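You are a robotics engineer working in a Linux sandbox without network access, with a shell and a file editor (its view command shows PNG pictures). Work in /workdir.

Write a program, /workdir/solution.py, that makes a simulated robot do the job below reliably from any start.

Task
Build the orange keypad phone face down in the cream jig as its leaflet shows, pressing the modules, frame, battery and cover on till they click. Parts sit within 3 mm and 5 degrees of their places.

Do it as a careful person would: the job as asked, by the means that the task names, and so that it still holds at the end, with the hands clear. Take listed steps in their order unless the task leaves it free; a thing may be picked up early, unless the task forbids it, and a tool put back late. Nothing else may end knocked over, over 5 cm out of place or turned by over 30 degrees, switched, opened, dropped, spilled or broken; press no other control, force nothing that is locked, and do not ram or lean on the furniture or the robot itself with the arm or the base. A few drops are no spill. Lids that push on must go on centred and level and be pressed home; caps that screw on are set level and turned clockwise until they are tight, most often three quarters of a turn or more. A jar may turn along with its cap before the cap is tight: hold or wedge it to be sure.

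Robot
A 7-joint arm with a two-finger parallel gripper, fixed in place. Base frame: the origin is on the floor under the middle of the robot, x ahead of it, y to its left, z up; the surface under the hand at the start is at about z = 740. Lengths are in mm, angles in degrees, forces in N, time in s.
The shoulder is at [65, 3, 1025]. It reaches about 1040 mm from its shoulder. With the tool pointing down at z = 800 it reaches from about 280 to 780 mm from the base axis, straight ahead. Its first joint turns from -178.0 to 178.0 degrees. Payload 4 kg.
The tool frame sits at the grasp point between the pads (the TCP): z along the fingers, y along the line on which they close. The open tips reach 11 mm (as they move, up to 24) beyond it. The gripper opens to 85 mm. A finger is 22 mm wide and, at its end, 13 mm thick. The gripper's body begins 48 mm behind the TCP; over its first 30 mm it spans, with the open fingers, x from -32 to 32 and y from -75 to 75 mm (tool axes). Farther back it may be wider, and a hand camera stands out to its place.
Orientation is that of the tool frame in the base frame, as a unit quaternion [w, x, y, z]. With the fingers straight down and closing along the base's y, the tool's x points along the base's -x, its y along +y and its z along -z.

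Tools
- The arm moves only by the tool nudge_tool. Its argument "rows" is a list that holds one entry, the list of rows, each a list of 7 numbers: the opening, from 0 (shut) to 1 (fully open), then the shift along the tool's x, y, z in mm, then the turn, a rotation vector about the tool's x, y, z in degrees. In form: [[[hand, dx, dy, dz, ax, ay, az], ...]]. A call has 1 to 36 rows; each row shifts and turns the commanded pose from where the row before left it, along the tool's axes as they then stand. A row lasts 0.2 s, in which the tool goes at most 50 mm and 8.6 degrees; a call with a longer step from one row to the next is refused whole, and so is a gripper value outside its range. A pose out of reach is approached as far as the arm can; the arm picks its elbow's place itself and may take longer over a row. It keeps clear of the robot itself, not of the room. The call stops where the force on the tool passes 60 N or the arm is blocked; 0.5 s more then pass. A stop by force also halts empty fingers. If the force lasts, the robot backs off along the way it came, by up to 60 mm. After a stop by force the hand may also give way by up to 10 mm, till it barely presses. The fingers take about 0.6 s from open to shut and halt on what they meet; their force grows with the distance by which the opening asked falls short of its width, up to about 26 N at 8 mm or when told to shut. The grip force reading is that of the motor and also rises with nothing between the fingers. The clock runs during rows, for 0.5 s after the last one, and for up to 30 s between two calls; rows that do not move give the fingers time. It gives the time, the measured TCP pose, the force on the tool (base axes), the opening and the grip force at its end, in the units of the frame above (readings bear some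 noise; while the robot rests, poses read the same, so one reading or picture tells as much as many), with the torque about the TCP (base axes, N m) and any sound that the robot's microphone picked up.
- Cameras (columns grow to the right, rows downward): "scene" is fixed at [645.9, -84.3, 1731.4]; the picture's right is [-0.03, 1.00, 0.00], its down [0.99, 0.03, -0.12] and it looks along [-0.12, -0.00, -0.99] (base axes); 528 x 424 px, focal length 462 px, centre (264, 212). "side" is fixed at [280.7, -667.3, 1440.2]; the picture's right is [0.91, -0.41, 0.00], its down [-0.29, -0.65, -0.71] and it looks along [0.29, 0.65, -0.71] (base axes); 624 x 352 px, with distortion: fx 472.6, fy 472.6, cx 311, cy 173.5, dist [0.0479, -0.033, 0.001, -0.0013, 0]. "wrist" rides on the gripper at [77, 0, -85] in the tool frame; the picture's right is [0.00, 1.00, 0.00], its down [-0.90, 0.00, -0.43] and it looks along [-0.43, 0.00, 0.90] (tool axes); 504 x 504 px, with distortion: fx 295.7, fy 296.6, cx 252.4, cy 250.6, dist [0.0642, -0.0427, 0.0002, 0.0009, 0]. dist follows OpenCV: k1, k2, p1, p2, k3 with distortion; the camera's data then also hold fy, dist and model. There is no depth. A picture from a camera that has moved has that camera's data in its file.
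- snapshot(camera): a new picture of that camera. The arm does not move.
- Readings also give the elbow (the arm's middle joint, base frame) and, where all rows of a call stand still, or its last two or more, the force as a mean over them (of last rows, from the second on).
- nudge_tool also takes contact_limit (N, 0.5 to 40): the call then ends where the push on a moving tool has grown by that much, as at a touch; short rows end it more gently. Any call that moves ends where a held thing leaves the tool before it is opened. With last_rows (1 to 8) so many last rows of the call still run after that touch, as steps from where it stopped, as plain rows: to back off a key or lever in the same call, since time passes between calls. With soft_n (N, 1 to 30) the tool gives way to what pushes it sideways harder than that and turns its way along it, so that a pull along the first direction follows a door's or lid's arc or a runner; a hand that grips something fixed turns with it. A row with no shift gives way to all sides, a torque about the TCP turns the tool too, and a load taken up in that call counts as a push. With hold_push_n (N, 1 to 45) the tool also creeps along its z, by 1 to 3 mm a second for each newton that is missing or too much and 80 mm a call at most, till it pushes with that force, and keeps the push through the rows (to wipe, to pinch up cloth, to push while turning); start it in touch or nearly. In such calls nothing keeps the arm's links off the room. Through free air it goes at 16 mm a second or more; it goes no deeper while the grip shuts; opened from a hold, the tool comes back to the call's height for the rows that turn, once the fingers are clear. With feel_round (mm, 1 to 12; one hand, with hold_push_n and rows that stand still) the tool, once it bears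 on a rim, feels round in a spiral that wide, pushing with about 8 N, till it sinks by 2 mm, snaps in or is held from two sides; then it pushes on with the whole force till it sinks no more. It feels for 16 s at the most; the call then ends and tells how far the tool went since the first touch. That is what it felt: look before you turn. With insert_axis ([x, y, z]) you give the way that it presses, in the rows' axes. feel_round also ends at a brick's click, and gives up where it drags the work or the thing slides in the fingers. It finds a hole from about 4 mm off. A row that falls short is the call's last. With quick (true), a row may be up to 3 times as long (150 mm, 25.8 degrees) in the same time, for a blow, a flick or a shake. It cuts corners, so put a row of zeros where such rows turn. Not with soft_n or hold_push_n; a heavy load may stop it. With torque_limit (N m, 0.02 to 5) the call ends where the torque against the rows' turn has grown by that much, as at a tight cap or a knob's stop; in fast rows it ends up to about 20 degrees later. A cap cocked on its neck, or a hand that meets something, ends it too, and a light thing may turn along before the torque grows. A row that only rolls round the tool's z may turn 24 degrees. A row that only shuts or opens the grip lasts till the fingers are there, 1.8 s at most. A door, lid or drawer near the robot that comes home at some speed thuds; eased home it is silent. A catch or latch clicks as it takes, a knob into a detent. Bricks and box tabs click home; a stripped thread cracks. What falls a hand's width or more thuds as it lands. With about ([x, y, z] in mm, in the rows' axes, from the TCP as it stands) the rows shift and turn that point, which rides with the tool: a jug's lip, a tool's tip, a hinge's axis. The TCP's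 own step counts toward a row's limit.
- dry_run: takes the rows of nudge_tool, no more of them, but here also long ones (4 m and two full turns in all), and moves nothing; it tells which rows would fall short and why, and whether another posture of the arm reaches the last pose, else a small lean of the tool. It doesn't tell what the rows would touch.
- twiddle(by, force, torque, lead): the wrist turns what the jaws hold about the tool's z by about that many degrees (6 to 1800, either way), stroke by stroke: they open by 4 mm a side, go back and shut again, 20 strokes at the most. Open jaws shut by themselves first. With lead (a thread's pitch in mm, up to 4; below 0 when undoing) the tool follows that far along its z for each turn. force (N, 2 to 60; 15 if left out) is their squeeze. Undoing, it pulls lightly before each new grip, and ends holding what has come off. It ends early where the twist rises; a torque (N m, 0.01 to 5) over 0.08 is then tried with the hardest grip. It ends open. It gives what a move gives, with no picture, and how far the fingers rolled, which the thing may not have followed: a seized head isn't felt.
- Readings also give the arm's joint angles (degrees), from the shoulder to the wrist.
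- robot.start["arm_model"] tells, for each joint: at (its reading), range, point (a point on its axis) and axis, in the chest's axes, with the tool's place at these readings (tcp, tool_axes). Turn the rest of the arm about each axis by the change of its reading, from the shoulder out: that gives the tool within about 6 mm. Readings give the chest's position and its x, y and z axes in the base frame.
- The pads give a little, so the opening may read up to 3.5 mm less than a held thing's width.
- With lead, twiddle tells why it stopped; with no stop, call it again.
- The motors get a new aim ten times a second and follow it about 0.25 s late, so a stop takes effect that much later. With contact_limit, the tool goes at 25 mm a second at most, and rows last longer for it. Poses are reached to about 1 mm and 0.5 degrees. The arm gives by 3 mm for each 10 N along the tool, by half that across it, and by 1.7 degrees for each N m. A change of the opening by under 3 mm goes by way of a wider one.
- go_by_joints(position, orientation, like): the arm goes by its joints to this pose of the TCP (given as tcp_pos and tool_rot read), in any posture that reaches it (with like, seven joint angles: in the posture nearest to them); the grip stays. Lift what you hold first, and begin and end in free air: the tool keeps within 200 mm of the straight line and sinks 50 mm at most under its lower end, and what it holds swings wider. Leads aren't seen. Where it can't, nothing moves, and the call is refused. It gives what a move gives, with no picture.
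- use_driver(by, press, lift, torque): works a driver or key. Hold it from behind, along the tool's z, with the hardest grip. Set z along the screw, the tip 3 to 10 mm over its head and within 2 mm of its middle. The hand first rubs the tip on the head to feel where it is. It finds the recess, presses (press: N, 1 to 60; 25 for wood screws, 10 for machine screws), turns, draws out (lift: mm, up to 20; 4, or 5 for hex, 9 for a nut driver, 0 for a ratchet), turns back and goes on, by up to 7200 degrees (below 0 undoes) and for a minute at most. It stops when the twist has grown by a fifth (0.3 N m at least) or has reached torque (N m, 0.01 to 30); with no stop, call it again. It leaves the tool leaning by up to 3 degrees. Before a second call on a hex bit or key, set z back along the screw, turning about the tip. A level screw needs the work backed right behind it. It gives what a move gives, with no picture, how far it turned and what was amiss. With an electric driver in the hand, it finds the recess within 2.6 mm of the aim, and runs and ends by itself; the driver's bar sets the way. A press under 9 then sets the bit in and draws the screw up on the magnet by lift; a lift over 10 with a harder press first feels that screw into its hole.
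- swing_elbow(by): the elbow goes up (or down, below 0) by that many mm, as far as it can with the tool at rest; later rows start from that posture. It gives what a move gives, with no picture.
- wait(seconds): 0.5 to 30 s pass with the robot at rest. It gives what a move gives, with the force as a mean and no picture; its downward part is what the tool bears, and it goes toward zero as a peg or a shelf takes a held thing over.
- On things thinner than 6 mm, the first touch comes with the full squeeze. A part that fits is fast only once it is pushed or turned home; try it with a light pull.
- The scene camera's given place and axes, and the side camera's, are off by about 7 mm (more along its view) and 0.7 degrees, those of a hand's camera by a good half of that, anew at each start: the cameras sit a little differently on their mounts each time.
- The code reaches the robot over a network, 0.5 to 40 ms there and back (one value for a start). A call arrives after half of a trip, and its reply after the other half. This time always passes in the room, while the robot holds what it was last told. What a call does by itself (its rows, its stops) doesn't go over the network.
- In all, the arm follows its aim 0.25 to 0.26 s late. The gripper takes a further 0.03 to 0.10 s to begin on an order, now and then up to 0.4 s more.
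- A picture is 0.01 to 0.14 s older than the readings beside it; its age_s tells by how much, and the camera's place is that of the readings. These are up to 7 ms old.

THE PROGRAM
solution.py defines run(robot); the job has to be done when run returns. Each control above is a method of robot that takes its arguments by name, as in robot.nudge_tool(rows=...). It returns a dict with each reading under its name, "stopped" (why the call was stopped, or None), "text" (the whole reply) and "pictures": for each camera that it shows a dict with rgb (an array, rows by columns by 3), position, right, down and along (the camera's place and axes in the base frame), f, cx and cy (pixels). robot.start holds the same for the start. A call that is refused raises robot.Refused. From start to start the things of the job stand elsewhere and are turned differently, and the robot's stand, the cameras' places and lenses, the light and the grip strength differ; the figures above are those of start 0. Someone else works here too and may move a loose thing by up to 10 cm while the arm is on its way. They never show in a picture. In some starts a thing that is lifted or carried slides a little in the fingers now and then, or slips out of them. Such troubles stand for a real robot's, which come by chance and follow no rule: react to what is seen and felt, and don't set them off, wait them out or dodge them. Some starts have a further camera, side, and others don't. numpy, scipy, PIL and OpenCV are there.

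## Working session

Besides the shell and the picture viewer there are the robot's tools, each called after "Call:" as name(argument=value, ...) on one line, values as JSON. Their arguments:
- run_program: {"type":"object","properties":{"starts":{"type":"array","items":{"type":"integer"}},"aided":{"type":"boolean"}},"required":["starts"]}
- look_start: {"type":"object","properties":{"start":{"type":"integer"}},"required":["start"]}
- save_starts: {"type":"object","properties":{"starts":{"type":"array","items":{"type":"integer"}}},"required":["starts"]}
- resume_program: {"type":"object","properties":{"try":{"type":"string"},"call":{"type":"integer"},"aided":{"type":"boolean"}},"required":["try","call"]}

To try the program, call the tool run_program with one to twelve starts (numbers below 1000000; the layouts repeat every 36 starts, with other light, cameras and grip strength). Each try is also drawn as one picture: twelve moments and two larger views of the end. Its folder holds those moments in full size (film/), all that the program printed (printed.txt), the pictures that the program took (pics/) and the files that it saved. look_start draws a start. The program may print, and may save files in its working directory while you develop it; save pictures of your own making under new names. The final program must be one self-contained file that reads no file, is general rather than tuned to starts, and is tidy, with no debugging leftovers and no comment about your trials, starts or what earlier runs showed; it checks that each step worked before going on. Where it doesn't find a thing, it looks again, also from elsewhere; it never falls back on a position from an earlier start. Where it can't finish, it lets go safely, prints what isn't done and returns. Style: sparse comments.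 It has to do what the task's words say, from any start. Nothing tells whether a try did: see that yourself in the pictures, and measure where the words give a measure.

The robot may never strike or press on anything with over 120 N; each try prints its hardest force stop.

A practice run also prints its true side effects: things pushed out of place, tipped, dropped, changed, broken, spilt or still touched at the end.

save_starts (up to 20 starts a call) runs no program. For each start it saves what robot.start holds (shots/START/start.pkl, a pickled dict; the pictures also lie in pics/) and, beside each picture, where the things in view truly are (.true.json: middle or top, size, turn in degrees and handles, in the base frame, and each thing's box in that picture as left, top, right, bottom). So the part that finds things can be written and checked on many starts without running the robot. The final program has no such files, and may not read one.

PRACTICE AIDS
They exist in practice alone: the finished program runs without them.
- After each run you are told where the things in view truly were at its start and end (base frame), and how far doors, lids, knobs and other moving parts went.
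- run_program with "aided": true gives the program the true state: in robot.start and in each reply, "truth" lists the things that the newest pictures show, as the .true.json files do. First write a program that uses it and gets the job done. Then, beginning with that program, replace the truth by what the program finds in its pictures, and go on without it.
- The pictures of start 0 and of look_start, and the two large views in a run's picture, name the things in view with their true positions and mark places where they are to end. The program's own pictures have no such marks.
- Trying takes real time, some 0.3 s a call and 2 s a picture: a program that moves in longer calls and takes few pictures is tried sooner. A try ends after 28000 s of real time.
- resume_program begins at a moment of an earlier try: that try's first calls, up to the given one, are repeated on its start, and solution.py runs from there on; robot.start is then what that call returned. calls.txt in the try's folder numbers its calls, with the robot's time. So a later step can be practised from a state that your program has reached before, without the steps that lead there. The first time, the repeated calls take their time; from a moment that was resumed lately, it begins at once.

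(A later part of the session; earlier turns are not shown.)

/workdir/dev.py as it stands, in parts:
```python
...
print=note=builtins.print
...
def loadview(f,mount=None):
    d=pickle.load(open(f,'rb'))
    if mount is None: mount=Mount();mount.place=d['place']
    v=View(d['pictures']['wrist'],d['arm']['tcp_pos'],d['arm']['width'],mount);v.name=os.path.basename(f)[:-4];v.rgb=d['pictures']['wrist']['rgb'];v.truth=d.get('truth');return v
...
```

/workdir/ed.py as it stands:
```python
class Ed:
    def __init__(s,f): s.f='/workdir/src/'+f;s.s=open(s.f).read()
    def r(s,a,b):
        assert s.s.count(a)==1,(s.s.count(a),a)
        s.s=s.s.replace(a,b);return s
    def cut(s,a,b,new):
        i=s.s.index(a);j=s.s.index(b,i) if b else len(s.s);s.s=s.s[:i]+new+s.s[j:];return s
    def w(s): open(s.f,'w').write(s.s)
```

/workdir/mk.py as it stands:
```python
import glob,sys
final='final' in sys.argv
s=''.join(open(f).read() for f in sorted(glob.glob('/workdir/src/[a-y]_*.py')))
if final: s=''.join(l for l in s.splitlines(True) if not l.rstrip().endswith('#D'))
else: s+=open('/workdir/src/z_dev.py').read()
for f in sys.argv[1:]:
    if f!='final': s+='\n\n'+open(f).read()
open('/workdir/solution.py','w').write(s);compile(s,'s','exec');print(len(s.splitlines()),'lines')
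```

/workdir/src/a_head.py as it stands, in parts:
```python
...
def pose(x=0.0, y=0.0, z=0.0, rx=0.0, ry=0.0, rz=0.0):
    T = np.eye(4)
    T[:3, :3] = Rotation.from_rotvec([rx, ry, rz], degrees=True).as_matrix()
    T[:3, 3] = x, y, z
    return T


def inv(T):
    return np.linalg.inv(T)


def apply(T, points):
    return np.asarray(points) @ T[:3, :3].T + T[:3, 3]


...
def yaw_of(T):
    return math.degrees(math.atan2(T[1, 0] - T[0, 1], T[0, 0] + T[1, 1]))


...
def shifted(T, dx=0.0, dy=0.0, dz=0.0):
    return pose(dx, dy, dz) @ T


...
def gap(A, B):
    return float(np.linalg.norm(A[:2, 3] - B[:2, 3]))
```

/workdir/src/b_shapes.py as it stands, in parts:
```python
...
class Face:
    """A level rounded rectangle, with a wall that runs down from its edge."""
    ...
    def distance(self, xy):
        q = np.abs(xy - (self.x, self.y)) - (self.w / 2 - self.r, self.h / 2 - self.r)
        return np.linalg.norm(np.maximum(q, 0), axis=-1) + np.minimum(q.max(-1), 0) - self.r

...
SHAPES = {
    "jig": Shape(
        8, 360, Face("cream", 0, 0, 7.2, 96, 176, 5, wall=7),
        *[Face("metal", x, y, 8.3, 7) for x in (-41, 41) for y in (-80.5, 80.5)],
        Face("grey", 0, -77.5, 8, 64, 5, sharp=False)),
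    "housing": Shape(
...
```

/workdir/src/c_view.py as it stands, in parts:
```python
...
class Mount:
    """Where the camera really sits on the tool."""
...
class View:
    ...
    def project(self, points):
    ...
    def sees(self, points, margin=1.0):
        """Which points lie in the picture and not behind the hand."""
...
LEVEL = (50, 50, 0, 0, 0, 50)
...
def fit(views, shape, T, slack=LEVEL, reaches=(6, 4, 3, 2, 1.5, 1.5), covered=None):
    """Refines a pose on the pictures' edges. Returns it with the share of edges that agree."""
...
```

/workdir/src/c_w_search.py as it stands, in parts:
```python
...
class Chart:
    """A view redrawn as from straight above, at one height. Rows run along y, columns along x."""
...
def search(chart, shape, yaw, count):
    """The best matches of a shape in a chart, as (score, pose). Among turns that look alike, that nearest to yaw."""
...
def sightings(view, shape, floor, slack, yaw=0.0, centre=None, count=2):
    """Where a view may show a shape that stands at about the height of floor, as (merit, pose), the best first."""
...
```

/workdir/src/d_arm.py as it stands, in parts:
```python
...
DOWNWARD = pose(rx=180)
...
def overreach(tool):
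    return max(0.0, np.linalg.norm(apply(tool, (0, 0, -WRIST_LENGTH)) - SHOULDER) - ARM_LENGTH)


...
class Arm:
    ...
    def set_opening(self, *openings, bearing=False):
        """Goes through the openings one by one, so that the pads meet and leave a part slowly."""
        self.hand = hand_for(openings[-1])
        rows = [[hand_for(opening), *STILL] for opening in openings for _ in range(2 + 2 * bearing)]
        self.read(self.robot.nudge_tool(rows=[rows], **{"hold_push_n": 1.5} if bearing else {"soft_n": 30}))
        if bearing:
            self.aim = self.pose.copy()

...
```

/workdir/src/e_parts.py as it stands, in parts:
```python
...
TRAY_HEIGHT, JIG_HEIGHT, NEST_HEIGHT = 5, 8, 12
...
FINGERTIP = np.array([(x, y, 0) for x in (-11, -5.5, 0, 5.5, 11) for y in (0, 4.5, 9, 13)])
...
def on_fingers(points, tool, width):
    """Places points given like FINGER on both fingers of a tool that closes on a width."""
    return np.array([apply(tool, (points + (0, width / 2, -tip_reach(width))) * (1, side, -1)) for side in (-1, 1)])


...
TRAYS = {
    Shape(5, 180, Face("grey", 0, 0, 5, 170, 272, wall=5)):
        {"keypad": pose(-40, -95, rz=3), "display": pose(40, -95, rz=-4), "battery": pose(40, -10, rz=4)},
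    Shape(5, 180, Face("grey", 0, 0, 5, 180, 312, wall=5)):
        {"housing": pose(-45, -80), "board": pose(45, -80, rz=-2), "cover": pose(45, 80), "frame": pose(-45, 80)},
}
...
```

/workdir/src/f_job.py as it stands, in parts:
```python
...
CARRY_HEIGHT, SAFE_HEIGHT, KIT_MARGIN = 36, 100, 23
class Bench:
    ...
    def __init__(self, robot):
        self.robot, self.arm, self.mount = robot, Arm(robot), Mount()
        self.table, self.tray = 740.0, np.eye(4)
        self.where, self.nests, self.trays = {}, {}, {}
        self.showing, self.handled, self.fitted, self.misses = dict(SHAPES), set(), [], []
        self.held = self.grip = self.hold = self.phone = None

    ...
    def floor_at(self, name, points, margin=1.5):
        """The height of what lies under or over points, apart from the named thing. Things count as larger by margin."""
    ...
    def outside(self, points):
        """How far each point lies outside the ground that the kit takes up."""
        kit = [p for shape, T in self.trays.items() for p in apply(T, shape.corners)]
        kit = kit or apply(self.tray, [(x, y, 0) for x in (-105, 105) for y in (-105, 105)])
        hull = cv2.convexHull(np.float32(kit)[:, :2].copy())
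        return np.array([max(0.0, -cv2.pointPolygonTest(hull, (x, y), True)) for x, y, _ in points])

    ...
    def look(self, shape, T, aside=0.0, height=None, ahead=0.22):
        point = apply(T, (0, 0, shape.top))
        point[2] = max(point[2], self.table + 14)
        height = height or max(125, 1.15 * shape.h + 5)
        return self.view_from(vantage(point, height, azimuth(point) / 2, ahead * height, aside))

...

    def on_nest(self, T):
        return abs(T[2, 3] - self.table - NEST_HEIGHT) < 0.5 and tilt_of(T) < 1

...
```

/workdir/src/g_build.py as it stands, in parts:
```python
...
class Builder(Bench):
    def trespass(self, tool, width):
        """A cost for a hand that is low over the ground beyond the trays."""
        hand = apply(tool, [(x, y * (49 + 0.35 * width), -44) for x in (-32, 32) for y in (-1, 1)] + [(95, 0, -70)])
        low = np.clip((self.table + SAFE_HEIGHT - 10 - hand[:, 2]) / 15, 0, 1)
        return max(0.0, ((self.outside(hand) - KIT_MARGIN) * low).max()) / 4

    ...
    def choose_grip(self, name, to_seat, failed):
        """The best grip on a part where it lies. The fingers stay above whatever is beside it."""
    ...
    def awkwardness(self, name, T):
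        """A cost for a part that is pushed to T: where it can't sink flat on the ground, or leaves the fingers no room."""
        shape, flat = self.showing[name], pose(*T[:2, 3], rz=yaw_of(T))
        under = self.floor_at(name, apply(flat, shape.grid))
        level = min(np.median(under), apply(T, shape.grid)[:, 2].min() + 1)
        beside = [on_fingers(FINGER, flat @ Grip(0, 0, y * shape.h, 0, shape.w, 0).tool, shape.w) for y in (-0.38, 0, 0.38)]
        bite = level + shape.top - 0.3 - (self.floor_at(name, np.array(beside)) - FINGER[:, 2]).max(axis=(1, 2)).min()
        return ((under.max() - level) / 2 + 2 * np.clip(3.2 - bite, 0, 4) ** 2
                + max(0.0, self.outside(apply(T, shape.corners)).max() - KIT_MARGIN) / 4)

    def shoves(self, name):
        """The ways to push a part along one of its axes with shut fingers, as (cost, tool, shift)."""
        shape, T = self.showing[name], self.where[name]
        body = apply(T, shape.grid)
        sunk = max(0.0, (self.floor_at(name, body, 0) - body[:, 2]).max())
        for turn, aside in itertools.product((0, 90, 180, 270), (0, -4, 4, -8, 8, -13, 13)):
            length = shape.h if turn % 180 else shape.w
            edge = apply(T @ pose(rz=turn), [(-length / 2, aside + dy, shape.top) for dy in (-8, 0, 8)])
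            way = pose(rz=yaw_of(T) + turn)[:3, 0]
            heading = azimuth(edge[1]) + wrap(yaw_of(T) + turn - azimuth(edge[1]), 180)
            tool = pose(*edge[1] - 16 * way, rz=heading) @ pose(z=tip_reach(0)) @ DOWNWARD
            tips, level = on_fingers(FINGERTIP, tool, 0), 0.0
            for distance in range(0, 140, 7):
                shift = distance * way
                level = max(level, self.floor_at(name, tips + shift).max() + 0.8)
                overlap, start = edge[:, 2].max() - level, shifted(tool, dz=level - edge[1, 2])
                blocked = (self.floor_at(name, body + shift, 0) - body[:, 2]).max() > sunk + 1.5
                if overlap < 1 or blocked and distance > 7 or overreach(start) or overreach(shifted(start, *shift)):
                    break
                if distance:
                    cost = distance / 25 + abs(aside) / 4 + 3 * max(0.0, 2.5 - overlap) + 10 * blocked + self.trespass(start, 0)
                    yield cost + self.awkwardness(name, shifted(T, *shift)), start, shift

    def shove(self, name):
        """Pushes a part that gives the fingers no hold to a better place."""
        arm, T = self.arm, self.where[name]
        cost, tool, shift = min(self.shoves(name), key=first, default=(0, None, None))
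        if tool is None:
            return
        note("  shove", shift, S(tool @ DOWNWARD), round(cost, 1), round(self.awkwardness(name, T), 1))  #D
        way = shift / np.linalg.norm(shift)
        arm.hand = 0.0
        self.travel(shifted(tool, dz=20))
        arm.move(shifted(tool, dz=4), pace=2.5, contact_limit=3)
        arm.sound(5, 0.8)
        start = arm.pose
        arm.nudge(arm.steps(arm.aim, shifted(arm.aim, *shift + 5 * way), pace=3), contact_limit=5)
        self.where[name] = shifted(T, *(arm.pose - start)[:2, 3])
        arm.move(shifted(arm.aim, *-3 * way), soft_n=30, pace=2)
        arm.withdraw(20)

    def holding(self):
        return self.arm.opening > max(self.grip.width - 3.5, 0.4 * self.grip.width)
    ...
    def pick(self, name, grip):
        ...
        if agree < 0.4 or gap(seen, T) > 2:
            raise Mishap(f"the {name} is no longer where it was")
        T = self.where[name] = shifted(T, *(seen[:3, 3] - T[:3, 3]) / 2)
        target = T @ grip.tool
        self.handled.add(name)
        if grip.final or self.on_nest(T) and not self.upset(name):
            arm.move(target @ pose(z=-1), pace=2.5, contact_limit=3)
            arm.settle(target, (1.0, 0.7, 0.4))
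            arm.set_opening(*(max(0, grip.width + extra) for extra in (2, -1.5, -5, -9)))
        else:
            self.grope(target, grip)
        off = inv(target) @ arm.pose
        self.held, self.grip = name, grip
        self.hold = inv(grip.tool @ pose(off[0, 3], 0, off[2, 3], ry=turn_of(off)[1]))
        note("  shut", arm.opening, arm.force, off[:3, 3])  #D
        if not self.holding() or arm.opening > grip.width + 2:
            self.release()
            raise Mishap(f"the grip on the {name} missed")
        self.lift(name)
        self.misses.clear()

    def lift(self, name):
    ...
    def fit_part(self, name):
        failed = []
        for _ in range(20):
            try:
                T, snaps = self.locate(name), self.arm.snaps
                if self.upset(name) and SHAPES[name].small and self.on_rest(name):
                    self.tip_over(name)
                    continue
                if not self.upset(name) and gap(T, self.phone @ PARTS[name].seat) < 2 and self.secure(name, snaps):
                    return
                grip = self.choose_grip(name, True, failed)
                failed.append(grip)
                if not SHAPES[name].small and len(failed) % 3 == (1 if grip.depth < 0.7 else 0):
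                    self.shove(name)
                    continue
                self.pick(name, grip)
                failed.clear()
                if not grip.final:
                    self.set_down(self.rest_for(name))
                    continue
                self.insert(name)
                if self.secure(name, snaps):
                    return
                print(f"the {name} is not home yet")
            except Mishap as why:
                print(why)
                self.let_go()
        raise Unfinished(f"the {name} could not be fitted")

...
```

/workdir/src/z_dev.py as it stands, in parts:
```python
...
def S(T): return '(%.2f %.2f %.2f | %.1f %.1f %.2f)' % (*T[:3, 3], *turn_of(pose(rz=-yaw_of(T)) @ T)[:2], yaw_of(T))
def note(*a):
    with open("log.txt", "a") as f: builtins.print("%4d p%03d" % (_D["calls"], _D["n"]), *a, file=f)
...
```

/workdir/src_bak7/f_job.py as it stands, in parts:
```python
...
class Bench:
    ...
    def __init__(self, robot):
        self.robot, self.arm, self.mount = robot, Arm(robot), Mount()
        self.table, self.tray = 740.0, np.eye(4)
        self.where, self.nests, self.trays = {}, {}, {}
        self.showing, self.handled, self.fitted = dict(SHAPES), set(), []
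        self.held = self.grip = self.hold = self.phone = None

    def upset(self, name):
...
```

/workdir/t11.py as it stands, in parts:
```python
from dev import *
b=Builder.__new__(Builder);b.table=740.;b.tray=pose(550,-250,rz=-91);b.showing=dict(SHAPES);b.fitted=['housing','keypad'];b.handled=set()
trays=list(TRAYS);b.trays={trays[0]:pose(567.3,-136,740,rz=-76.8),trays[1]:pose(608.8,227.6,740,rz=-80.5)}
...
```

```bash
cd /workdir && cp -r src src_bak8 && cat dev.py && python - <<'E'
from ed import Ed
e=Ed('e_parts.py')
e.r("for y in (0, 4.5, 9, 13)])","for y in (0, 5, 10)])")
e.r("((15, 0), (22, 15), (32, 30))","((11.7, 0), (15, 6), (22, 15), (32, 30))")
e.r('''    "board": [(0, 0, 26.6, 28.4, 1.2, 2.6), (0, 0, -6.9, 27.8, 1.2, 2.3)],''','''    "board": [(0, 0, 26.6, 28.4, 1.2, 2.6)],''')
e.r('''PEDESTALS =''','''JIG_WALLS = [Face("cream", 0, y, JIG_HEIGHT + 3.5, 64, 10.5) for y in (-63.3, 63.3)]
PEDESTALS =''')
e.r('''    def likeness(self, other):''','''    @property
    def light(self):
        """A hard squeeze would spring off so thin an edge."""
        return self.depth < 2

    def likeness(self, other):''')
e.r('''            within = shape.long and width < shape.w
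            tips = foot + within * math.radians(11 * abs(lean) + (width / 2 + 13) * abs(roll))
''','''            if not shape.long or width == shape.w:
                tips = foot - width / 2 * math.radians(abs(roll))
            elif top - foot > 2 or not (lean or roll):
                tips = foot + math.radians(11 * abs(lean) + (width / 2 + 10) * abs(roll))
            else:
                continue
''')
e.w()
e=Ed('f_job.py')
e.r('''        floor = np.full(points.shape[:-1], self.table)
''','''        solids += [(wall, self.where["jig"]) for wall in JIG_WALLS if "jig" in self.where and name != "jig"]
        floor = np.full(points.shape[:-1], self.table)
''')
e.w()
e=Ed('g_build.py')
e.r('''            lift = max(0.0, (self.floor_at(name, fingers) + 0.3 - fingers[..., 2]).max())
''','''            own, depths = apply(inv(T), fingers), self.floor_at(name, fingers) - fingers[..., 2]
            depths = np.where(shape.distance(own[..., :2]) < 1, np.minimum(depths, -own[..., 2]), depths)
            lift = max(0.0, depths.max() + 0.3)
''')
e.r("+ 2 * sum(map(grip.likeness, failed))","+ 3 * sum(map(grip.likeness, failed))")
e.r('''        return self.arm.opening > max(self.grip.width - 3.5, 0.4 * self.grip.width)''','''        return self.arm.opening > max(self.grip.width - (1.9 if self.grip.light else 3.5), 0.4 * self.grip.width)''')
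e.r('''        arm.set_opening(grip.width + 2.5)
''','''        arm.set_opening(grip.width + 3.3)
''')
e.r('''        arm.set_opening(*(max(0, grip.width + extra) for extra in (-1, -5, -9)), bearing=bearing)''','''        extras = (0.1, -3.1) if grip.light else (-0.5, -4.5, -9)
        arm.set_opening(*(max(0, grip.width + extra) for extra in extras), bearing=bearing)''')
e.r('''        arm.set_opening(width - 2.5, width + 1, width + 4.5)''','''        arm.set_opening(*(width + extra for extra in (-2.5, 1, 4.5)[self.grip.light:]))''')
e.w()
E
python mk.py && python t11.py; tail -40 log.txt
```

```text
import pickle,glob,os,sys,json,time
_src=''.join(open(f).read() for f in sorted(glob.glob('/workdir/src/[a-y]_*.py')))
exec(compile(_src,'src','exec'))
exec(open('/workdir/src/z_dev.py').read())
print=note=builtins.print
np.set_printoptions(precision=2,suppress=True,linewidth=160)
def loadview(f,mount=None):
    d=pickle.load(open(f,'rb'))
    if mount is None: mount=Mount();mount.place=d['place']
    v=View(d['pictures']['wrist'],d['arm']['tcp_pos'],d['arm']['width'],mount);v.name=os.path.basename(f)[:-4];v.rgb=d['pictures']['wrist']['rgb'];v.truth=d.get('truth');return v
def overlay(v,items,scale=3,crop=True,size=None):
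    im=cv2.resize(v.rgb,None,fx=scale,fy=scale,interpolation=cv2.INTER_CUBIC);U=[]
    for sh,T in items:
        e=Edges(v,sh,T,1.5)
        if not len(e.points): continue
        uv=v.project(apply(T,e.points));ok=(abs(e.misfit(T))<.8)&(e.weight>0);U.append(uv)
        for p,k in zip((uv+.5)*scale-.5,ok): cv2.circle(im,(int(round(p[0])),int(round(p[1]))),1,(0,255,255) if k else (255,0,255),-1)
    if crop and U:
        U=np.concatenate(U);a=np.maximum(U.min(0)-10,0)*scale;b=(U.max(0)+10)*scale;im=im[int(a[1]):int(b[1]),int(a[0]):int(b[0])]
    return im
def sheet(ims,cols,size,f='/workdir/v/o.png',labels=None):
    W,H=size;rows=(len(ims)+cols-1)//cols;o=np.zeros((rows*H,cols*W,3),np.uint8)
    for i,im in enumerate(ims):
        s=min(W/im.shape[1],H/im.shape[0]);im=cv2.resize(im,(min(W,int(im.shape[1]*s)),min(H,int(im.shape[0]*s))),interpolation=cv2.INTER_AREA if s<1 else cv2.INTER_CUBIC)
        if labels: cv2.putText(im,str(labels[i]),(3,14),0,.5,(255,255,0),1)
        o[(i//cols)*H:(i//cols)*H+im.shape[0],(i%cols)*W:(i%cols)*W+im.shape[1]]=im
    cv2.imwrite(f,o[...,::-1])
NAMES={'front housing':'housing','rubber keypad':'keypad','display module':'display','earpiece':'earpiece','main board':'board','round loudspeaker':'speaker','camera block':'camera','torch lamp':'lamp','buzzer motor':'buzzer','middle frame':'frame','block battery':'battery','battery cover':'cover'}
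1538 lines
  grip (0, 0.0, 0.0, 0.6, 56.0, 0.0, 0.0) True cost 0.1 bite 3.8
housing 0.0
  grip (0, 0.0, 0.0, 2.3, 40.0, 0.0, 0.0) True cost 0.0 bite 3.6
keypad 0.0
  grip (0, 0.0, 0.0, 0.6, 40.0, 0.0, 0.0) True cost 0.0 bite 3.4
display 0.0
  grip (90, 0.0, 0.0, 0.8, 7.8, 0.0, 0.0) True cost 0.0 bite 3.2
earpiece 0.0
  grip (0, 0.0, 0.0, -1.2, 50.6, 0.0, 0.0) True cost 2.0 bite 2.2
board 0.0
  grip (0, 0.0, 0.0, 2.2, 23.4, 0.0, 0.0) True cost 2.0 bite 2.2
speaker 0.0
  grip (0, 0.0, 0.0, 0.7, 18.2, 0.0, 0.0) True cost 0.0 bite 3.4
buzzer 0.0
  grip (0, 0.0, 2.0, 1.9, 11.7, 0.0, 0.0) True cost 0.0 bite 3.6
camera 0.0
  grip (-55, 3.3, 2.3, 2.8, 13.3, 0.0, 0.0) True cost 0.5 bite 5.0
lamp 0.0
  grip (0, 0.0, 0.0, 6.0, 56.0, 0.0, 0.0) True cost 0.1 bite 5.8
frame 0.0
  grip (0, 0.0, 0.0, 5.4, 39.8, 0.0, 0.0) True cost 0.0 bite 3.4
battery 0.0
  grip (0, 0.0, 0.0, 0.8, 56.0, 0.0, 0.0) True cost 0.3 bite 2.8
cover 0.0
== housing (571.00 102.00 744.00 | 0.0 -8.5 -82.00)
  grip (90, 0.0, -59.9, 0.3, 8.2, -8.0, 0.0) False cost 10.0 bite 2.8
  grip (0, 23.4, -32.0, -0.2, 9.3, 0.0, 4.0) False cost 12.9 bite 1.6
  grip (-90, 0.0, -59.9, 0.3, 8.2, 8.0, 0.0) False cost 13.0 bite 2.8
  t 0.4 1.3 now 35.6
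   shove 8.6 (650.13 113.79 740.80 | -0.0 -0.0 8.00) [-69.32  -9.74   0.  ]
   shove 8.8 (650.13 113.79 740.80 | -0.0 -0.0 8.00) [-76.25 -10.72   0.  ]
== board (561.85 90.56 747.76 | -0.6 -16.7 -81.73)
  grip (0, 0.0, 26.6, 1.2, 28.4, 0.0, 0.0) False cost 15.0 bite 1.2
  grip (0, 0.0, 26.6, 1.2, 28.4, 0.0, 0.0) False cost 21.0 bite 1.2
  grip (0, 0.0, 0.0, -1.2, 50.6, 0.0, 0.0) False cost 26.8 bite 0.0
  t 0.4 1.0 now 38.2
   shove 16.7 (487.68 80.22 748.00 | -0.0 0.0 8.27) [62.34  9.06  0.  ]
   shove 17.0 (487.68 80.22 748.00 | -0.0 0.0 8.27) [69.27 10.07  0.  ]
== board (571.20 98.30 745.60 | -1.4 -9.1 -80.33)
  grip (0, 0.0, 26.6, 1.2, 28.4, 0.0, 0.0) False cost 15.0 bite 1.2
  grip (0, 0.0, 26.6, 1.2, 28.4, 0.0, 0.0) False cost 21.0 bite 1.2
  grip (0, 0.0, 26.6, 1.2, 28.4, 0.0, 0.0) False cost 27.0 bite 1.2
  t 0.4 0.3 now 38.2
   shove 38.3 (498.03 82.13 748.00 | -0.0 -0.0 9.67) [13.8   2.35  0.  ]
   shove 38.5 (645.03 110.96 740.80 | -0.0 -0.0 9.67) [-6.9  -1.18  0.  ]
== board (725.00 45.00 740.00 | 0.0 0.0 -90.00)
  grip (0, 0.0, 0.0, -1.2, 50.6, 0.0, 0.0) False cost 16.3 bite 0.8
  grip (0, 0.0, -20.0, -1.2, 50.6, 0.0, 0.0) False cost 17.3 bite 0.8
  grip (0, 0.0, 26.6, 1.2, 28.4, 0.0, 0.0) False cost 18.0 bite 1.2
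  t 0.1 0.1 now 12.3
== cover (571.00 102.00 744.00 | 0.0 -8.5 -82.00)
  grip (0, 0.0, 38.0, 0.8, 56.0, 0.0, 0.0) False cost 29.6 bite 0.0
  grip (0, 0.0, 20.0, 0.8, 56.0, 0.0, 0.0) False cost 29.7 bite 0.0
  grip (0, 0.0, 54.0, 0.8, 56.0, 0.0, 0.0) False cost 30.4 bite 0.0
  t 0.4 1.0 now 35.6
   shove 8.6 (650.14 113.69 740.80 | -0.0 0.0 8.00) [-69.32  -9.74   0.  ]
   shove 8.8 (650.14 113.69 740.80 | -0.0 0.0 8.00) [-76.25 -10.72   0.  ]
== cover (575.00 87.00 753.50 | 0.0 -28.0 -90.00)
  grip (0, 0.0, 0.0, 0.8, 56.0, 0.0, 0.0) False cost 27.5 bite 0.0
  grip (0, 0.0, 20.0, 0.8, 56.0, 0.0, 0.0) False cost 27.8 bite 0.0
  grip (0, 0.0, -20.0, 0.8, 56.0, 0.0, 0.0) False cost 28.5 bite 0.0
  t 0.3 1.2 now 44.6
   shove 8.6 (495.00 88.78 748.00 | -0.0 0.0 0.00) [126.   0.   0.]
   shove 8.9 (495.00 88.78 748.00 | -0.0 0.0 0.00) [133.   0.   0.]tail: cannot open 'log.txt' for reading: No such file or directory
```

```bash
cd /workdir && ls runs | tail -8; grep -h " tray " runs/033*/log.txt runs/028*/log.txt | cut -c1-200 | head -20; grep -n "cand" runs/033_start7/log.txt | tail -5; ls runs/033_start7/*.pkl | wc -l
```

```text
031_start33
032_start33
033_start33
033_start35
033_start6
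033_start7
034_start35
034_start6
  32 p010 tray [('(567.76 -136.42 740.00 | 0.0 0.0 -76.80)', 0.7), ('(567.77 -136.42 740.00 | 0.0 0.0 -76.80)', 0.69), ('(567.76 -136.41 740.00 | 0.0 0.0 -76.80)', 0.69)] ['(567.36 -136.47 740.00 | 0.
  32 p010 tray [('(609.02 226.55 740.00 | 0.0 0.0 -80.53)', 0.82), ('(609.02 226.55 740.00 | 0.0 0.0 -80.53)', 0.81), ('(609.02 226.56 740.00 | 0.0 0.0 -80.53)', 0.81)] ['(609.44 226.82 740.00 | 0.0 0
  31 p010 tray [('(576.36 -208.25 740.00 | 0.0 0.0 -94.63)', 0.78), ('(576.36 -208.25 740.00 | 0.0 0.0 -94.63)', 0.79), ('(576.36 -208.25 740.00 | 0.0 0.0 -94.63)', 0.78)] ['(576.77 -208.21 740.00 | 0
  31 p010 tray [('(621.53 189.54 740.00 | 0.0 0.0 -89.55)', 0.59), ('(621.53 189.55 740.00 | 0.0 0.0 -89.54)', 0.59), ('(621.53 189.54 740.00 | 0.0 0.0 -89.54)', 0.59)] ['(621.75 188.79 740.00 | 0.0 0
  32 p010 tray [('(508.15 -195.96 740.00 | 0.0 0.0 -90.65)', 0.74), ('(508.15 -195.96 740.00 | 0.0 0.0 -90.65)', 0.74), ('(508.15 -195.96 740.00 | 0.0 0.0 -90.65)', 0.74)] ['(507.63 -196.40 740.00 | 0
  32 p010 tray [('(577.31 190.22 740.00 | 0.0 0.0 -89.65)', 0.64), ('(577.31 190.22 740.00 | 0.0 0.0 -89.65)', 0.64), ('(577.31 190.22 740.00 | 0.0 0.0 -89.65)', 0.64)] ['(578.08 189.18 740.00 | 0.0 0
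  31 p010 tray [('(681.15 -200.15 740.00 | 0.0 0.0 -90.32)', 0.85), ('(681.15 -200.15 740.00 | 0.0 0.0 -90.32)', 0.85), ('(681.15 -200.15 740.00 | 0.0 0.0 -90.32)', 0.85)] ['(680.77 -200.06 740.00 | 0
  31 p010 tray [('(687.05 156.36 740.00 | 0.0 0.0 -85.39)', 0.75), ('(687.05 156.36 740.00 | 0.0 0.0 -85.39)', 0.75), ('(687.05 156.36 740.00 | 0.0 0.0 -85.39)', 0.75)] ['(686.63 155.65 740.00 | 0.0 0
10:  31 p010   cand camera [(0.64, '(750.61 -200.52 752.00 | 0.0 0.0 -85.04)'), (0.2, '(502.75 -161.58 752.00 | 0.0 0.0 -95.49)')]
11:  31 p010   cand earpiece [(0.49, '(720.81 -145.53 752.00 | 0.0 0.0 -86.32)'), (0.14, '(675.01 -256.78 752.00 | 0.0 0.0 8.70)')]
12:  31 p010   cand buzzer [(0.58, '(770.29 -145.46 752.00 | 0.0 0.0 -96.00)'), (0.01, '(792.61 257.28 752.00 | 0.0 0.0 -73.84)')]
15:  31 p010   cand jig [(np.float64(0.82), '(664.73 -15.45 740.00 | 0.0 0.0 -89.83)'), (np.float64(0.28), '(701.05 -15.34 740.00 | 0.0 0.0 -89.91)')]
16:  31 p010   cand frame [(np.float64(0.63), '(776.06 251.28 748.69 | 0.5 -9.5 -79.58)'), (np.float64(0.21), '(477.30 -169.71 740.65 | 3.7 -2.0 -178.05)')]
169
```

```bash
cd /workdir && cat > t14.py <<'E'
from dev import *
import re
rng=np.random.default_rng(0)
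for d in sorted(glob.glob('runs/033*'))+sorted(glob.glob('runs/028*'))[:6]:
    L=[l for l in open(d+'/log.txt') if ' tray ' in l][:2]
    m=Mount();m.place=pickle.load(open(d+'/012.pkl','rb'))['place']
    V=[loadview(d+'/%03d.pkl'%i,m) for i in range(1,7)]
    for shape,l in zip(TRAYS,L):
        x,y,z,_,_,yaw=map(float,re.findall(r'-?\d+\.\d+',l.split('tray')[1])[:6]);T=pose(x,y,740,rz=yaw)
        v=max(V,key=lambda v:v.sees(apply(T,shape.points)).mean()-0.001*np.linalg.norm(v.project(T[:3,3])-250))
        seed=T@pose(*rng.uniform(-20,20,2),rz=rng.uniform(-6,6))
        t0=time.time()
        ch=Chart(v,745,3.0,seed[:3,3],0.6*shape.h+30)
        S_=search(ch,shape,yaw_of(seed),3)
        R=[(round(s,2),)+fit([v],shape,t) for s,t in S_];t1=time.time()
        G=max((fit([v],shape,seed@pose(dx,dy,rz=r),LEVEL,(10,7,4,3,2,1.5)) for dx in(-15,0,15) for dy in(-15,0,15) for r in(-4,0,4)),key=lambda i:i[1])
        print(d[5:],round(v.sees(apply(T,shape.points)).mean(),2),[(s,round(gap(t,T),1),round(a,2)) for s,t,a in R],round(t1-t0,1),'| grid',round(gap(G[0],T),1),round(G[1],2),round(time.time()-t1,1))
E
python t14.py | grep -v stereo
```

```text
033_start33 0.87 [(0.84, 1.0, 0.77), (0.46, 72.6, 0.56), (0.44, 72.5, 0.67)] 1.2 | grid 1.0 0.77 0.5
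033_start33 0.85 [(0.68, 0.5, 0.79), (0.45, 136.4, 0.55), (0.41, 97.0, 0.31)] 1.5 | grid 0.5 0.8 0.5
033_start35 1.0 [(0.68, 0.3, 0.89), (0.49, 66.7, 0.51), (0.35, 95.6, 0.65)] 0.2 | grid 0.3 0.91 0.5
033_start35 0.85 [(0.55, 10.6, 0.63), (0.38, 136.6, 0.57), (0.32, 77.4, 0.37)] 0.3 | grid 1.2 0.68 0.4
033_start6 1.0 [(0.49, 1.6, 0.79), (0.37, 69.6, 0.48), (0.36, 158.1, 0.3)] 0.1 | grid 1.6 0.79 0.5
033_start6 0.84 [(0.41, 9.6, 0.73), (0.3, 137.0, 0.62), (0.29, 290.9, 0.74)] 0.2 | grid 9.6 0.73 0.6
033_start7 1.0 [(0.91, 0.9, 0.97), (0.78, 127.2, 0.63), (0.51, 71.0, 0.53)] 0.2 | grid 0.9 0.97 0.7
033_start7 0.74 [(0.65, 0.3, 0.71), (0.45, 139.1, 0.5), (0.43, 139.3, 0.45)] 0.2 | grid 0.4 0.72 0.6
```

```bash
cd /workdir && python - <<'E'
from ed import Ed
e=Ed('e_parts.py')
e.r("        return self.depth < 2\n","        return self.depth < 2 and not self.final\n")
e.w()
e=Ed('f_job.py')
e.r('''    def on_nest(self, T):''','''    def follow_trays(self, name):
        """The trays slide easily: finds those near a part anew, and with them what they carry."""
        for shape, old in list(self.trays.items()):
            def beyond(T):
                return shape.distance(apply(inv(old), T[:3, 3])[:2])

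            if beyond(self.where[name]) > SHAPES[name].h / 2 + 20:
                continue
            view = self.look(shape, old, height=300, ahead=0.35)
            seeds = [old] + [T for _, T in sightings(view, shape, self.table, LEVEL, yaw_of(old), old[:3, 3], 1)]
            new, agree = max((fit([view], shape, T) for T in seeds), key=lambda item: item[1] - 0.003 * gap(item[0], old))
            note("  tray moved", S(inv(old) @ new), round(agree, 2))  #D
            if agree > 0.5:
                riders = [other for other, T in self.where.items() if other != name and self.on_nest(T) and beyond(T) < 0]
                self.where.update({other: new @ inv(old) @ self.where[other] for other in riders})
                self.nests.update({other: new @ inv(old) @ T for other, T in self.nests.items() if beyond(T) < 0})
                self.trays[shape] = new

    def on_nest(self, T):''')
e.r('''        self.showing, self.handled, self.fitted, self.misses = dict(SHAPES), set(), [], []
''','''        self.showing, self.handled, self.fitted = dict(SHAPES), set(), []
        self.misses, self.jams = [], []
''')
e.w()
e=Ed('g_build.py')
e.r('''        return ((under.max() - level) / 2 + 2 * np.clip(3.2 - bite, 0, 4) ** 2
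''','''        return ((under.max() - level) / 2 + 2 * np.clip(3.2 - bite, 0, 4) ** 2 + overreach(flat @ DOWNWARD) / 3
''')
e.cut('''            tips, level = on_fingers(FINGERTIP, tool, 0), 0.0''','''    def shove(self, name):''','''            tips, level = on_fingers(FINGERTIP, tool, 0), 0.0
            base = abs(aside) / 4 + 12 * sum(way @ other > 0.9 for other in self.jams)
            for distance in range(0, 140, 7):
                shift = distance * way
                under = self.floor_at(name, body + shift, 0)
                level = max(level, self.floor_at(name, tips + shift).max() + 0.8)
                overlap, start = min(edge[:, 2].max(), under.max() + shape.top) - level, shifted(tool, dz=level - edge[1, 2])
                blocked = (under - body[:, 2]).max() > sunk + 1.5
                brink = way[0] < -0.3 and self.outside([T[:3, 3] + shift - (45, 0, 0)])[0]
                if overlap < 1 or blocked and distance > 14 or brink or overreach(start) or overreach(shifted(start, *shift)):
                    break
                if distance > 7:
                    cost = base + distance / 25 + 3 * max(0.0, 2.5 - overlap) + 10 * blocked + self.trespass(start, 0)
                    yield cost + self.awkwardness(name, shifted(T, *shift)), start, shift

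''')
e.r('''        self.where[name] = shifted(T, *(arm.pose - start)[:2, 3])
''','''        self.where[name] = shifted(T, *(arm.pose - start)[:2, 3])
        if gap(arm.pose, start) < 5 + np.linalg.norm(shift) / 2:
            self.jams.append(way)
        note("  shoved", round(gap(arm.pose, start), 1), arm.stopped)  #D
''')
e.r('''        self.misses.clear()
''','''        self.misses, self.jams = [], []
''')
e.r('''            arm.set_opening(*(max(0, grip.width + extra) for extra in (2, -1.5, -5, -9)))
''','''            arm.set_opening(*grip.openings)
''')
e.r('''        arm.set_opening(grip.width + 3.3)
''','''        arm.set_opening(grip.openings[0])
''')
e.r('''        extras = (0.1, -3.1) if grip.light else (-0.5, -4.5, -9)
        arm.set_opening(*(max(0, grip.width + extra) for extra in extras), bearing=bearing)''','''        arm.set_opening(*grip.openings[1:], bearing=bearing)''')
e.r('''                grip = self.choose_grip(name, True, failed)
''','''                if failed or name not in self.handled and gap(T, self.nests[name]) > 5:
                    self.follow_trays(name)
                grip = self.choose_grip(name, True, failed)
''')
e.w()
e=Ed('e_parts.py')
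e.r('''    def likeness(self, other):''','''    @property
    def openings(self):
        return [max(0.0, self.width + extra) for extra in ((3.3, 0.1, -3.1) if self.light else (2, -1.5, -5, -9))]

    def likeness(self, other):''')
e.w()
E
python mk.py && python t11.py | tail -32
```

```text
1568 lines
  grip (0, 0.0, 0.0, 0.6, 56.0, 0.0, 0.0) True cost 0.1 bite 3.8
housing 0.0
  grip (0, 0.0, 0.0, 2.3, 40.0, 0.0, 0.0) True cost 0.0 bite 3.6
keypad 0.0
  grip (0, 0.0, 0.0, 0.6, 40.0, 0.0, 0.0) True cost 0.0 bite 3.4
display 0.0
  grip (90, 0.0, 0.0, 0.8, 7.8, 0.0, 0.0) True cost 0.0 bite 3.2
earpiece 0.01
  grip (0, 0.0, 0.0, -1.2, 50.6, 0.0, 0.0) True cost 2.0 bite 2.2
board 0.0
  grip (0, 0.0, 0.0, 2.2, 23.4, 0.0, 0.0) True cost 2.0 bite 2.2
speaker 0.01
  grip (0, 0.0, 0.0, 0.7, 18.2, 0.0, 0.0) True cost 0.0 bite 3.4
buzzer 0.01
  grip (0, 0.0, 2.0, 1.9, 11.7, 0.0, 0.0) True cost 0.0 bite 3.6
camera 0.01
  grip (-55, 3.3, 2.3, 2.8, 13.3, 0.0, 0.0) True cost 0.5 bite 5.0
lamp 0.01
  grip (0, 0.0, 0.0, 6.0, 56.0, 0.0, 0.0) True cost 0.1 bite 5.8
frame 0.0
  grip (0, 0.0, 0.0, 5.4, 39.8, 0.0, 0.0) True cost 0.0 bite 3.4
battery 0.0
  grip (0, 0.0, 0.0, 0.8, 56.0, 0.0, 0.0) True cost 0.3 bite 2.8
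cover 0.0
== housing (571.00 102.00 744.00 | 0.0 -8.5 -82.00)
  grip (90, 0.0, -59.9, 0.3, 8.2, -8.0, 0.0) False cost 10.0 bite 2.8
  grip (0, 23.4, -32.0, -0.2, 9.3, 0.0, 4.0) False cost 12.9 bite 1.6
  grip (-90, 0.0, -59.9, 0.3, 8.2, 8.0, 0.0) False cost 13.0 bite 2.8Traceback (most recent call last):
  File "/workdir/t11.py", line 17, in <module>
    test('housing',P(571,102,744,0,-8.5,-82))
    ~~~~^^^^^^^^^^^^^^^^^^^^^^^^^^^^^^^^^^^^^
  File "/workdir/t11.py", line 14, in test
    t1=time.time();W=sorted(b.shoves(n),key=first)
                     ~~~~~~^^^^^^^^^^^^^^^^^^^^^^^
  File "src", line 1189, in shoves
AttributeError: 'Builder' object has no attribute 'jams'
```

```bash
cd /workdir && sed -i 's/b.handled=set()/b.handled=set();b.jams=[]/' t11.py && python t11.py | tail -33 | cut -c1-120; python mk.py x12.py
```

```text
== board (561.85 90.56 747.76 | -0.6 -16.7 -81.73)
  grip (0, 0.0, 26.6, 1.2, 28.4, 0.0, 0.0) False cost 15.0 bite 1.2
  grip (0, 0.0, 26.6, 1.2, 28.4, 0.0, 0.0) False cost 21.0 bite 1.2
  grip (0, 0.0, 0.0, -1.2, 50.6, 0.0, 0.0) False cost 26.8 bite 0.0
  t 0.4 0.5 now 91.0
   shove 56.7 (635.94 101.59 748.00 | -0.0 0.0 8.27) [-90.05 -13.09   0.  ]
   shove 57.6 (635.94 101.59 748.00 | -0.0 0.0 8.27) [-83.13 -12.08   0.  ]
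== board (571.20 98.30 745.60 | -1.4 -9.1 -80.33)
  grip (0, 0.0, 26.6, 1.2, 28.4, 0.0, 0.0) False cost 15.0 bite 1.2
  grip (0, 0.0, 26.6, 1.2, 28.4, 0.0, 0.0) False cost 21.0 bite 1.2
  grip (0, 0.0, 26.6, 1.2, 28.4, 0.0, 0.0) False cost 27.0 bite 1.2
  t 0.5 0.1 now 93.1
   shove 90.9 (645.03 110.96 740.80 | -0.0 -0.0 9.67) [-13.8   -2.35   0.  ]
   shove 91.9 (644.36 114.85 740.80 | -0.0 0.0 9.67) [-13.8   -2.35   0.  ]
== board (725.00 45.00 740.00 | 0.0 0.0 -90.00)
  grip (0, 0.0, 0.0, -1.2, 50.6, 0.0, 0.0) False cost 16.3 bite 0.8
  grip (0, 0.0, -20.0, -1.2, 50.6, 0.0, 0.0) False cost 17.3 bite 0.8
  grip (0, 0.0, 26.6, 1.2, 28.4, 0.0, 0.0) False cost 18.0 bite 1.2
  t 0.1 0.0 now 98.2
== cover (571.00 102.00 744.00 | 0.0 -8.5 -82.00)
  grip (0, 0.0, 38.0, 0.8, 56.0, 0.0, 0.0) False cost 29.6 bite 0.0
  grip (0, 0.0, 20.0, 0.8, 56.0, 0.0, 0.0) False cost 29.7 bite 0.0
  grip (0, 0.0, 54.0, 0.8, 56.0, 0.0, 0.0) False cost 30.4 bite 0.0
  t 0.3 0.8 now 90.5
   shove 46.6 (650.14 113.69 740.80 | -0.0 0.0 8.00) [-97.05 -13.64   0.  ]
   shove 47.5 (650.14 113.69 740.80 | -0.0 0.0 8.00) [-90.11 -12.66   0.  ]
== cover (575.00 87.00 753.50 | 0.0 -28.0 -90.00)
  grip (0, 0.0, 0.0, 0.8, 56.0, 0.0, 0.0) False cost 27.5 bite 0.0
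  grip (0, 0.0, 20.0, 0.8, 56.0, 0.0, 0.0) False cost 27.8 bite 0.0
  grip (0, 0.0, -20.0, 0.8, 56.0, 0.0, 0.0) False cost 28.5 bite 0.0
  t 0.3 0.9 now 99.7
   shove 53.9 (655.00 88.78 748.00 | -0.0 -0.0 -0.00) [-98.   0.   0.]
   shove 54.8 (655.00 88.78 748.00 | -0.0 -0.0 -0.00) [-91.   0.   0.]
1630 lines
```

```bash
cd /workdir && python - <<'E'
from ed import Ed
e=Ed('g_build.py')
e.r('''        return ((under.max() - level) / 2 + 2 * np.clip(3.2 - bite, 0, 4) ** 2 + overreach(flat @ DOWNWARD) / 3
                + max(0.0, self.outside(apply(T, shape.corners)).max() - KIT_MARGIN) / 4)''','''        remote = overreach(pose(*T[:3, 3]) @ DOWNWARD) + max(0.0, self.outside(apply(T, shape.corners)).max() - KIT_MARGIN)
        return (under.max() - level) / 2 + 2 * np.clip(3.2 - bite, 0, 4) ** 2 + remote / 4''')
e.w()
E
python t11.py | tail -33 | cut -c1-120; python mk.py x12.py
```

```text
== board (561.85 90.56 747.76 | -0.6 -16.7 -81.73)
  grip (0, 0.0, 26.6, 1.2, 28.4, 0.0, 0.0) False cost 15.0 bite 1.2
  grip (0, 0.0, 26.6, 1.2, 28.4, 0.0, 0.0) False cost 21.0 bite 1.2
  grip (0, 0.0, 0.0, -1.2, 50.6, 0.0, 0.0) False cost 26.8 bite 0.0
  t 0.4 0.4 now 38.2
   shove 19.3 (635.94 101.59 748.00 | -0.0 0.0 8.27) [-62.34  -9.06   0.  ]
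   shove 19.6 (635.94 101.59 748.00 | -0.0 0.0 8.27) [-69.27 -10.07   0.  ]
== board (571.20 98.30 745.60 | -1.4 -9.1 -80.33)
  grip (0, 0.0, 26.6, 1.2, 28.4, 0.0, 0.0) False cost 15.0 bite 1.2
  grip (0, 0.0, 26.6, 1.2, 28.4, 0.0, 0.0) False cost 21.0 bite 1.2
  grip (0, 0.0, 26.6, 1.2, 28.4, 0.0, 0.0) False cost 27.0 bite 1.2
  t 0.3 0.2 now 38.2
   shove 38.8 (645.03 110.96 740.80 | -0.0 -0.0 9.67) [-13.8   -2.35   0.  ]
   shove 39.4 (495.18 98.68 740.80 | -0.0 -0.0 9.67) [13.8   2.35  0.  ]
== board (725.00 45.00 740.00 | 0.0 0.0 -90.00)
  grip (0, 0.0, 0.0, -1.2, 50.6, 0.0, 0.0) False cost 16.3 bite 0.8
  grip (0, 0.0, -20.0, -1.2, 50.6, 0.0, 0.0) False cost 17.3 bite 0.8
  grip (0, 0.0, 26.6, 1.2, 28.4, 0.0, 0.0) False cost 18.0 bite 1.2
  t 0.1 0.0 now 12.3
== cover (571.00 102.00 744.00 | 0.0 -8.5 -82.00)
  grip (0, 0.0, 38.0, 0.8, 56.0, 0.0, 0.0) False cost 29.6 bite 0.0
  grip (0, 0.0, 20.0, 0.8, 56.0, 0.0, 0.0) False cost 29.7 bite 0.0
  grip (0, 0.0, 54.0, 0.8, 56.0, 0.0, 0.0) False cost 30.4 bite 0.0
  t 0.3 0.7 now 35.6
   shove 8.6 (650.14 113.69 740.80 | -0.0 0.0 8.00) [-69.32  -9.74   0.  ]
   shove 8.8 (650.14 113.69 740.80 | -0.0 0.0 8.00) [-76.25 -10.72   0.  ]
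== cover (575.00 87.00 753.50 | 0.0 -28.0 -90.00)
  grip (0, 0.0, 0.0, 0.8, 56.0, 0.0, 0.0) False cost 27.5 bite 0.0
  grip (0, 0.0, 20.0, 0.8, 56.0, 0.0, 0.0) False cost 27.8 bite 0.0
  grip (0, 0.0, -20.0, 0.8, 56.0, 0.0, 0.0) False cost 28.5 bite 0.0
  t 0.3 0.8 now 44.6
   shove 8.6 (495.00 88.78 748.00 | -0.0 0.0 0.00) [126.   0.   0.]
   shove 8.9 (495.00 88.78 748.00 | -0.0 0.0 0.00) [133.   0.   0.]
1630 lines
```

Call:
run_program(starts=[33,35,6,7], aided=true)

```text
start 33: the program ran to its end; ended at 2032 s after 1263 calls; force stops 0; side effects: none; picture: runs/035_start33/film.png
truly, at the start (base frame, mm): front housing middle [522.0, 258.0, 757.0], turned -81.0 degrees; rubber keypad middle [466.0, -120.0, 755.0], turned -74.0 degrees; display module middle [484.0, -198.0, 754.0], turned -81.0 degrees; earpiece middle [594.0, -74.0, 754.0], turned -72.0 degrees; main board middle [537.0, 169.0, 754.0], turned -83.0 degrees; round loudspeaker middle [539.0, -102.0, 755.0], turned -77.0 degrees; camera block middle [636.0, -121.0, 756.0], turned -71.0 degrees; torch lamp middle [647.0, -171.0, 756.0], turned -77.0 degrees; buzzer motor middle [642.0, -63.0, 755.0], turned -82.0 degrees; middle frame middle [551.0, 63.0, 756.0], turned -88.0 degrees; block battery middle [567.0, -178.0, 757.0], turned -73.0 degrees; battery cover middle [695.0, 195.0, 754.0], turned -81.0 degrees; push button middle [505.0, 405.0, 757.0], turned -90.0 degrees; port bung middle [471.0, 439.0, 757.0], turned -87.0 degrees; charge display middle [539.0, 443.0, 757.0], turned -94.0 degrees; shell board middle [609.0, 227.0, 746.0], turned -81.0 degrees
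truly, at the end (base frame, mm): front housing middle [565.0, 34.0, 753.0], turned -90.0 degrees; rubber keypad middle [466.0, -120.0, 755.0], turned -74.0 degrees; display module middle [484.0, -198.0, 754.0], turned -81.0 degrees; earpiece middle [594.0, -74.0, 754.0], turned -72.0 degrees; main board middle [565.0, 34.0, 756.0], turned -90.0 degrees; round loudspeaker middle [539.0, -102.0, 755.0], turned -77.0 degrees; camera block middle [636.0, -121.0, 756.0], turned -71.0 degrees; torch lamp middle [647.0, -171.0, 756.0], turned -77.0 degrees; buzzer motor middle [642.0, -63.0, 755.0], turned -82.0 degrees; middle frame middle [565.0, 34.0, 760.0], turned -90.0 degrees; block battery middle [567.0, -178.0, 757.0], turned -73.0 degrees; battery cover middle [565.0, 34.0, 767.0], turned -90.0 degrees; module board middle [567.0, -137.0, 746.0], turned -77.0 degrees; shell board middle [609.0, 227.0, 746.0], turned -81.0 degrees; power bank sleeve middle [685.0, 395.0, 781.0], turned -87.0 degrees; keypad phone leaflet middle [936.0, 120.0, 873.0], turned -77.0 degrees
built

start 35: the program ran to its end; ended at 1446 s after 881 calls; force stops 0; side effects: none; picture: runs/035_start35/film.png
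truly, at the start (base frame, mm): front housing middle [541.0, 234.0, 757.0], turned -89.0 degrees; rubber keypad middle [485.0, -161.0, 755.0], turned -92.0 degrees; display module middle [479.0, -240.0, 754.0], turned -99.0 degrees; earpiece middle [621.0, -157.0, 754.0], turned -90.0 degrees; main board middle [542.0, 144.0, 754.0], turned -91.0 degrees; round loudspeaker middle [560.0, -167.0, 755.0], turned -95.0 degrees; camera block middle [646.0, -214.0, 756.0], turned -89.0 degrees; torch lamp middle [642.0, -266.0, 756.0], turned -95.0 degrees; buzzer motor middle [671.0, -161.0, 755.0], turned -100.0 degrees; middle frame middle [633.0, -45.0, 754.0], turned 177.0 degrees; block battery middle [563.0, -247.0, 757.0], turned -91.0 degrees; battery cover middle [702.0, 146.0, 754.0], turned -89.0 degrees; module board middle [577.0, -208.0, 746.0], turned -95.0 degrees; shell board middle [621.0, 190.0, 746.0], turned -89.0 degrees
truly, at the end (base frame, mm): front housing middle [565.0, -16.0, 753.0], turned -90.0 degrees; rubber keypad middle [485.0, -161.0, 755.0], turned -92.0 degrees; display module middle [479.0, -240.0, 754.0], turned -99.0 degrees; earpiece middle [621.0, -157.0, 754.0], turned -90.0 degrees; main board middle [565.0, -16.0, 756.0], turned -90.0 degrees; round loudspeaker middle [560.0, -167.0, 755.0], turned -95.0 degrees; camera block middle [646.0, -214.0, 756.0], turned -89.0 degrees; torch lamp middle [642.0, -266.0, 756.0], turned -95.0 degrees; buzzer motor middle [671.0, -161.0, 755.0], turned -100.0 degrees; middle frame middle [565.0, -16.0, 760.0], turned -90.0 degrees; block battery middle [563.0, -247.0, 757.0], turned -91.0 degrees; battery cover middle [565.0, -16.0, 767.0], turned -91.0 degrees; module board middle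 [577.0, -208.0, 746.0], turned -95.0 degrees; shell board middle [621.0, 189.0, 746.0], turned -89.0 degrees; push button middle [505.0, 355.0, 757.0], turned -90.0 degrees; power bank sleeve middle [685.0, 345.0, 781.0], turned -87.0 degrees
built

start 6: the program ran to its end; ended at 1986 s after 1217 calls; force stops 0; side effects: none; picture: runs/035_start6/film.png
truly, at the start (base frame, mm): front housing middle [497.0, 233.0, 757.0], turned -90.0 degrees; rubber keypad middle [413.0, -155.0, 755.0], turned -88.0 degrees; display module middle [412.0, -235.0, 754.0], turned -95.0 degrees; earpiece middle [548.0, -142.0, 754.0], turned -86.0 degrees; main board middle [498.0, 143.0, 754.0], turned -92.0 degrees; round loudspeaker middle [488.0, -156.0, 755.0], turned -91.0 degrees; camera block middle [578.0, -197.0, 756.0], turned -85.0 degrees; torch lamp middle [577.0, -249.0, 756.0], turned -91.0 degrees; buzzer motor middle [598.0, -142.0, 755.0], turned -96.0 degrees; middle frame middle [421.0, 13.0, 754.0], turned 55.0 degrees; block battery middle [497.0, -236.0, 757.0], turned -87.0 degrees; battery cover middle [658.0, 144.0, 754.0], turned -90.0 degrees; module board middle [508.0, -196.0, 746.0], turned -91.0 degrees
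truly, at the end (base frame, mm): front housing middle [515.0, -15.0, 753.0], turned -90.0 degrees; rubber keypad middle [413.0, -155.0, 755.0], turned -88.0 degrees; display module middle [412.0, -235.0, 754.0], turned -95.0 degrees; earpiece middle [548.0, -142.0, 754.0], turned -86.0 degrees; main board middle [515.0, -15.0, 756.0], turned -90.0 degrees; round loudspeaker middle [488.0, -156.0, 755.0], turned -91.0 degrees; camera block middle [578.0, -197.0, 756.0], turned -85.0 degrees; torch lamp middle [577.0, -249.0, 756.0], turned -91.0 degrees; buzzer motor middle [598.0, -142.0, 755.0], turned -96.0 degrees; middle frame middle [515.0, -15.0, 760.0], turned -90.0 degrees; block battery middle [497.0, -236.0, 757.0], turned -87.0 degrees; battery cover middle [515.0, -15.0, 767.0], turned -91.0 degrees; module board middle [508.0, -196.0, 746.0], turned -91.0 degrees; shell board middle [572.0, 203.0, 746.0], turned -87.0 degrees; push button middle [455.0, 355.0, 757.0], turned -90.0 degrees; power bank sleeve middle [635.0, 345.0, 781.0], turned -87.0 degrees
built

start 7: the program ran to its end; ended at 2551 s after 1542 calls; force stops 0; side effects: none; picture: runs/035_start7/film.png
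truly, at the start (base frame, mm): front housing middle [603.0, 194.0, 757.0], turned -85.0 degrees; rubber keypad middle [586.0, -160.0, 755.0], turned -87.0 degrees; display module middle [585.0, -240.0, 754.0], turned -94.0 degrees; earpiece middle [721.0, -145.0, 754.0], turned -85.0 degrees; main board middle [610.0, 105.0, 754.0], turned -87.0 degrees; round loudspeaker middle [661.0, -160.0, 755.0], turned -90.0 degrees; camera block middle [751.0, -201.0, 756.0], turned -84.0 degrees; torch lamp middle [750.0, -253.0, 756.0], turned -90.0 degrees; buzzer motor middle [771.0, -146.0, 755.0], turned -95.0 degrees; middle frame middle [776.0, 252.0, 754.0], turned -80.0 degrees; block battery middle [670.0, -240.0, 757.0], turned -86.0 degrees; battery cover middle [770.0, 117.0, 754.0], turned -85.0 degrees; shell board middle [687.0, 156.0, 746.0], turned -85.0 degrees; module board middle [681.0, -200.0, 746.0], turned -90.0 degrees; port bung middle [571.0, 389.0, 757.0], turned -87.0 degrees
truly, at the end (base frame, mm): front housing middle [665.0, -15.0, 753.0], turned -90.0 degrees; rubber keypad middle [586.0, -160.0, 755.0], turned -87.0 degrees; display module middle [585.0, -240.0, 754.0], turned -94.0 degrees; earpiece middle [721.0, -145.0, 754.0], turned -85.0 degrees; main board middle [718.0, 46.0, 747.0], turned -86.0 degrees; round loudspeaker middle [661.0, -160.0, 755.0], turned -90.0 degrees; camera block middle [751.0, -201.0, 756.0], turned -84.0 degrees; torch lamp middle [750.0, -253.0, 756.0], turned -90.0 degrees; buzzer motor middle [771.0, -146.0, 755.0], turned -95.0 degrees; middle frame middle [665.0, -15.0, 760.0], turned -90.0 degrees; block battery middle [670.0, -240.0, 757.0], turned -86.0 degrees; battery cover middle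 [645.0, 41.0, 750.0], turned -90.0 degrees; shell board middle [688.0, 163.0, 746.0], turned -87.0 degrees; module board middle [681.0, -200.0, 746.0], turned -90.0 degrees; power bank sleeve middle [785.0, 345.0, 781.0], turned -87.0 degrees; keypad phone leaflet middle [1005.0, -7.0, 873.0], turned -100.0 degrees
FAILED the board could not be fitted
FAILED the cover could not be fitted
built
```

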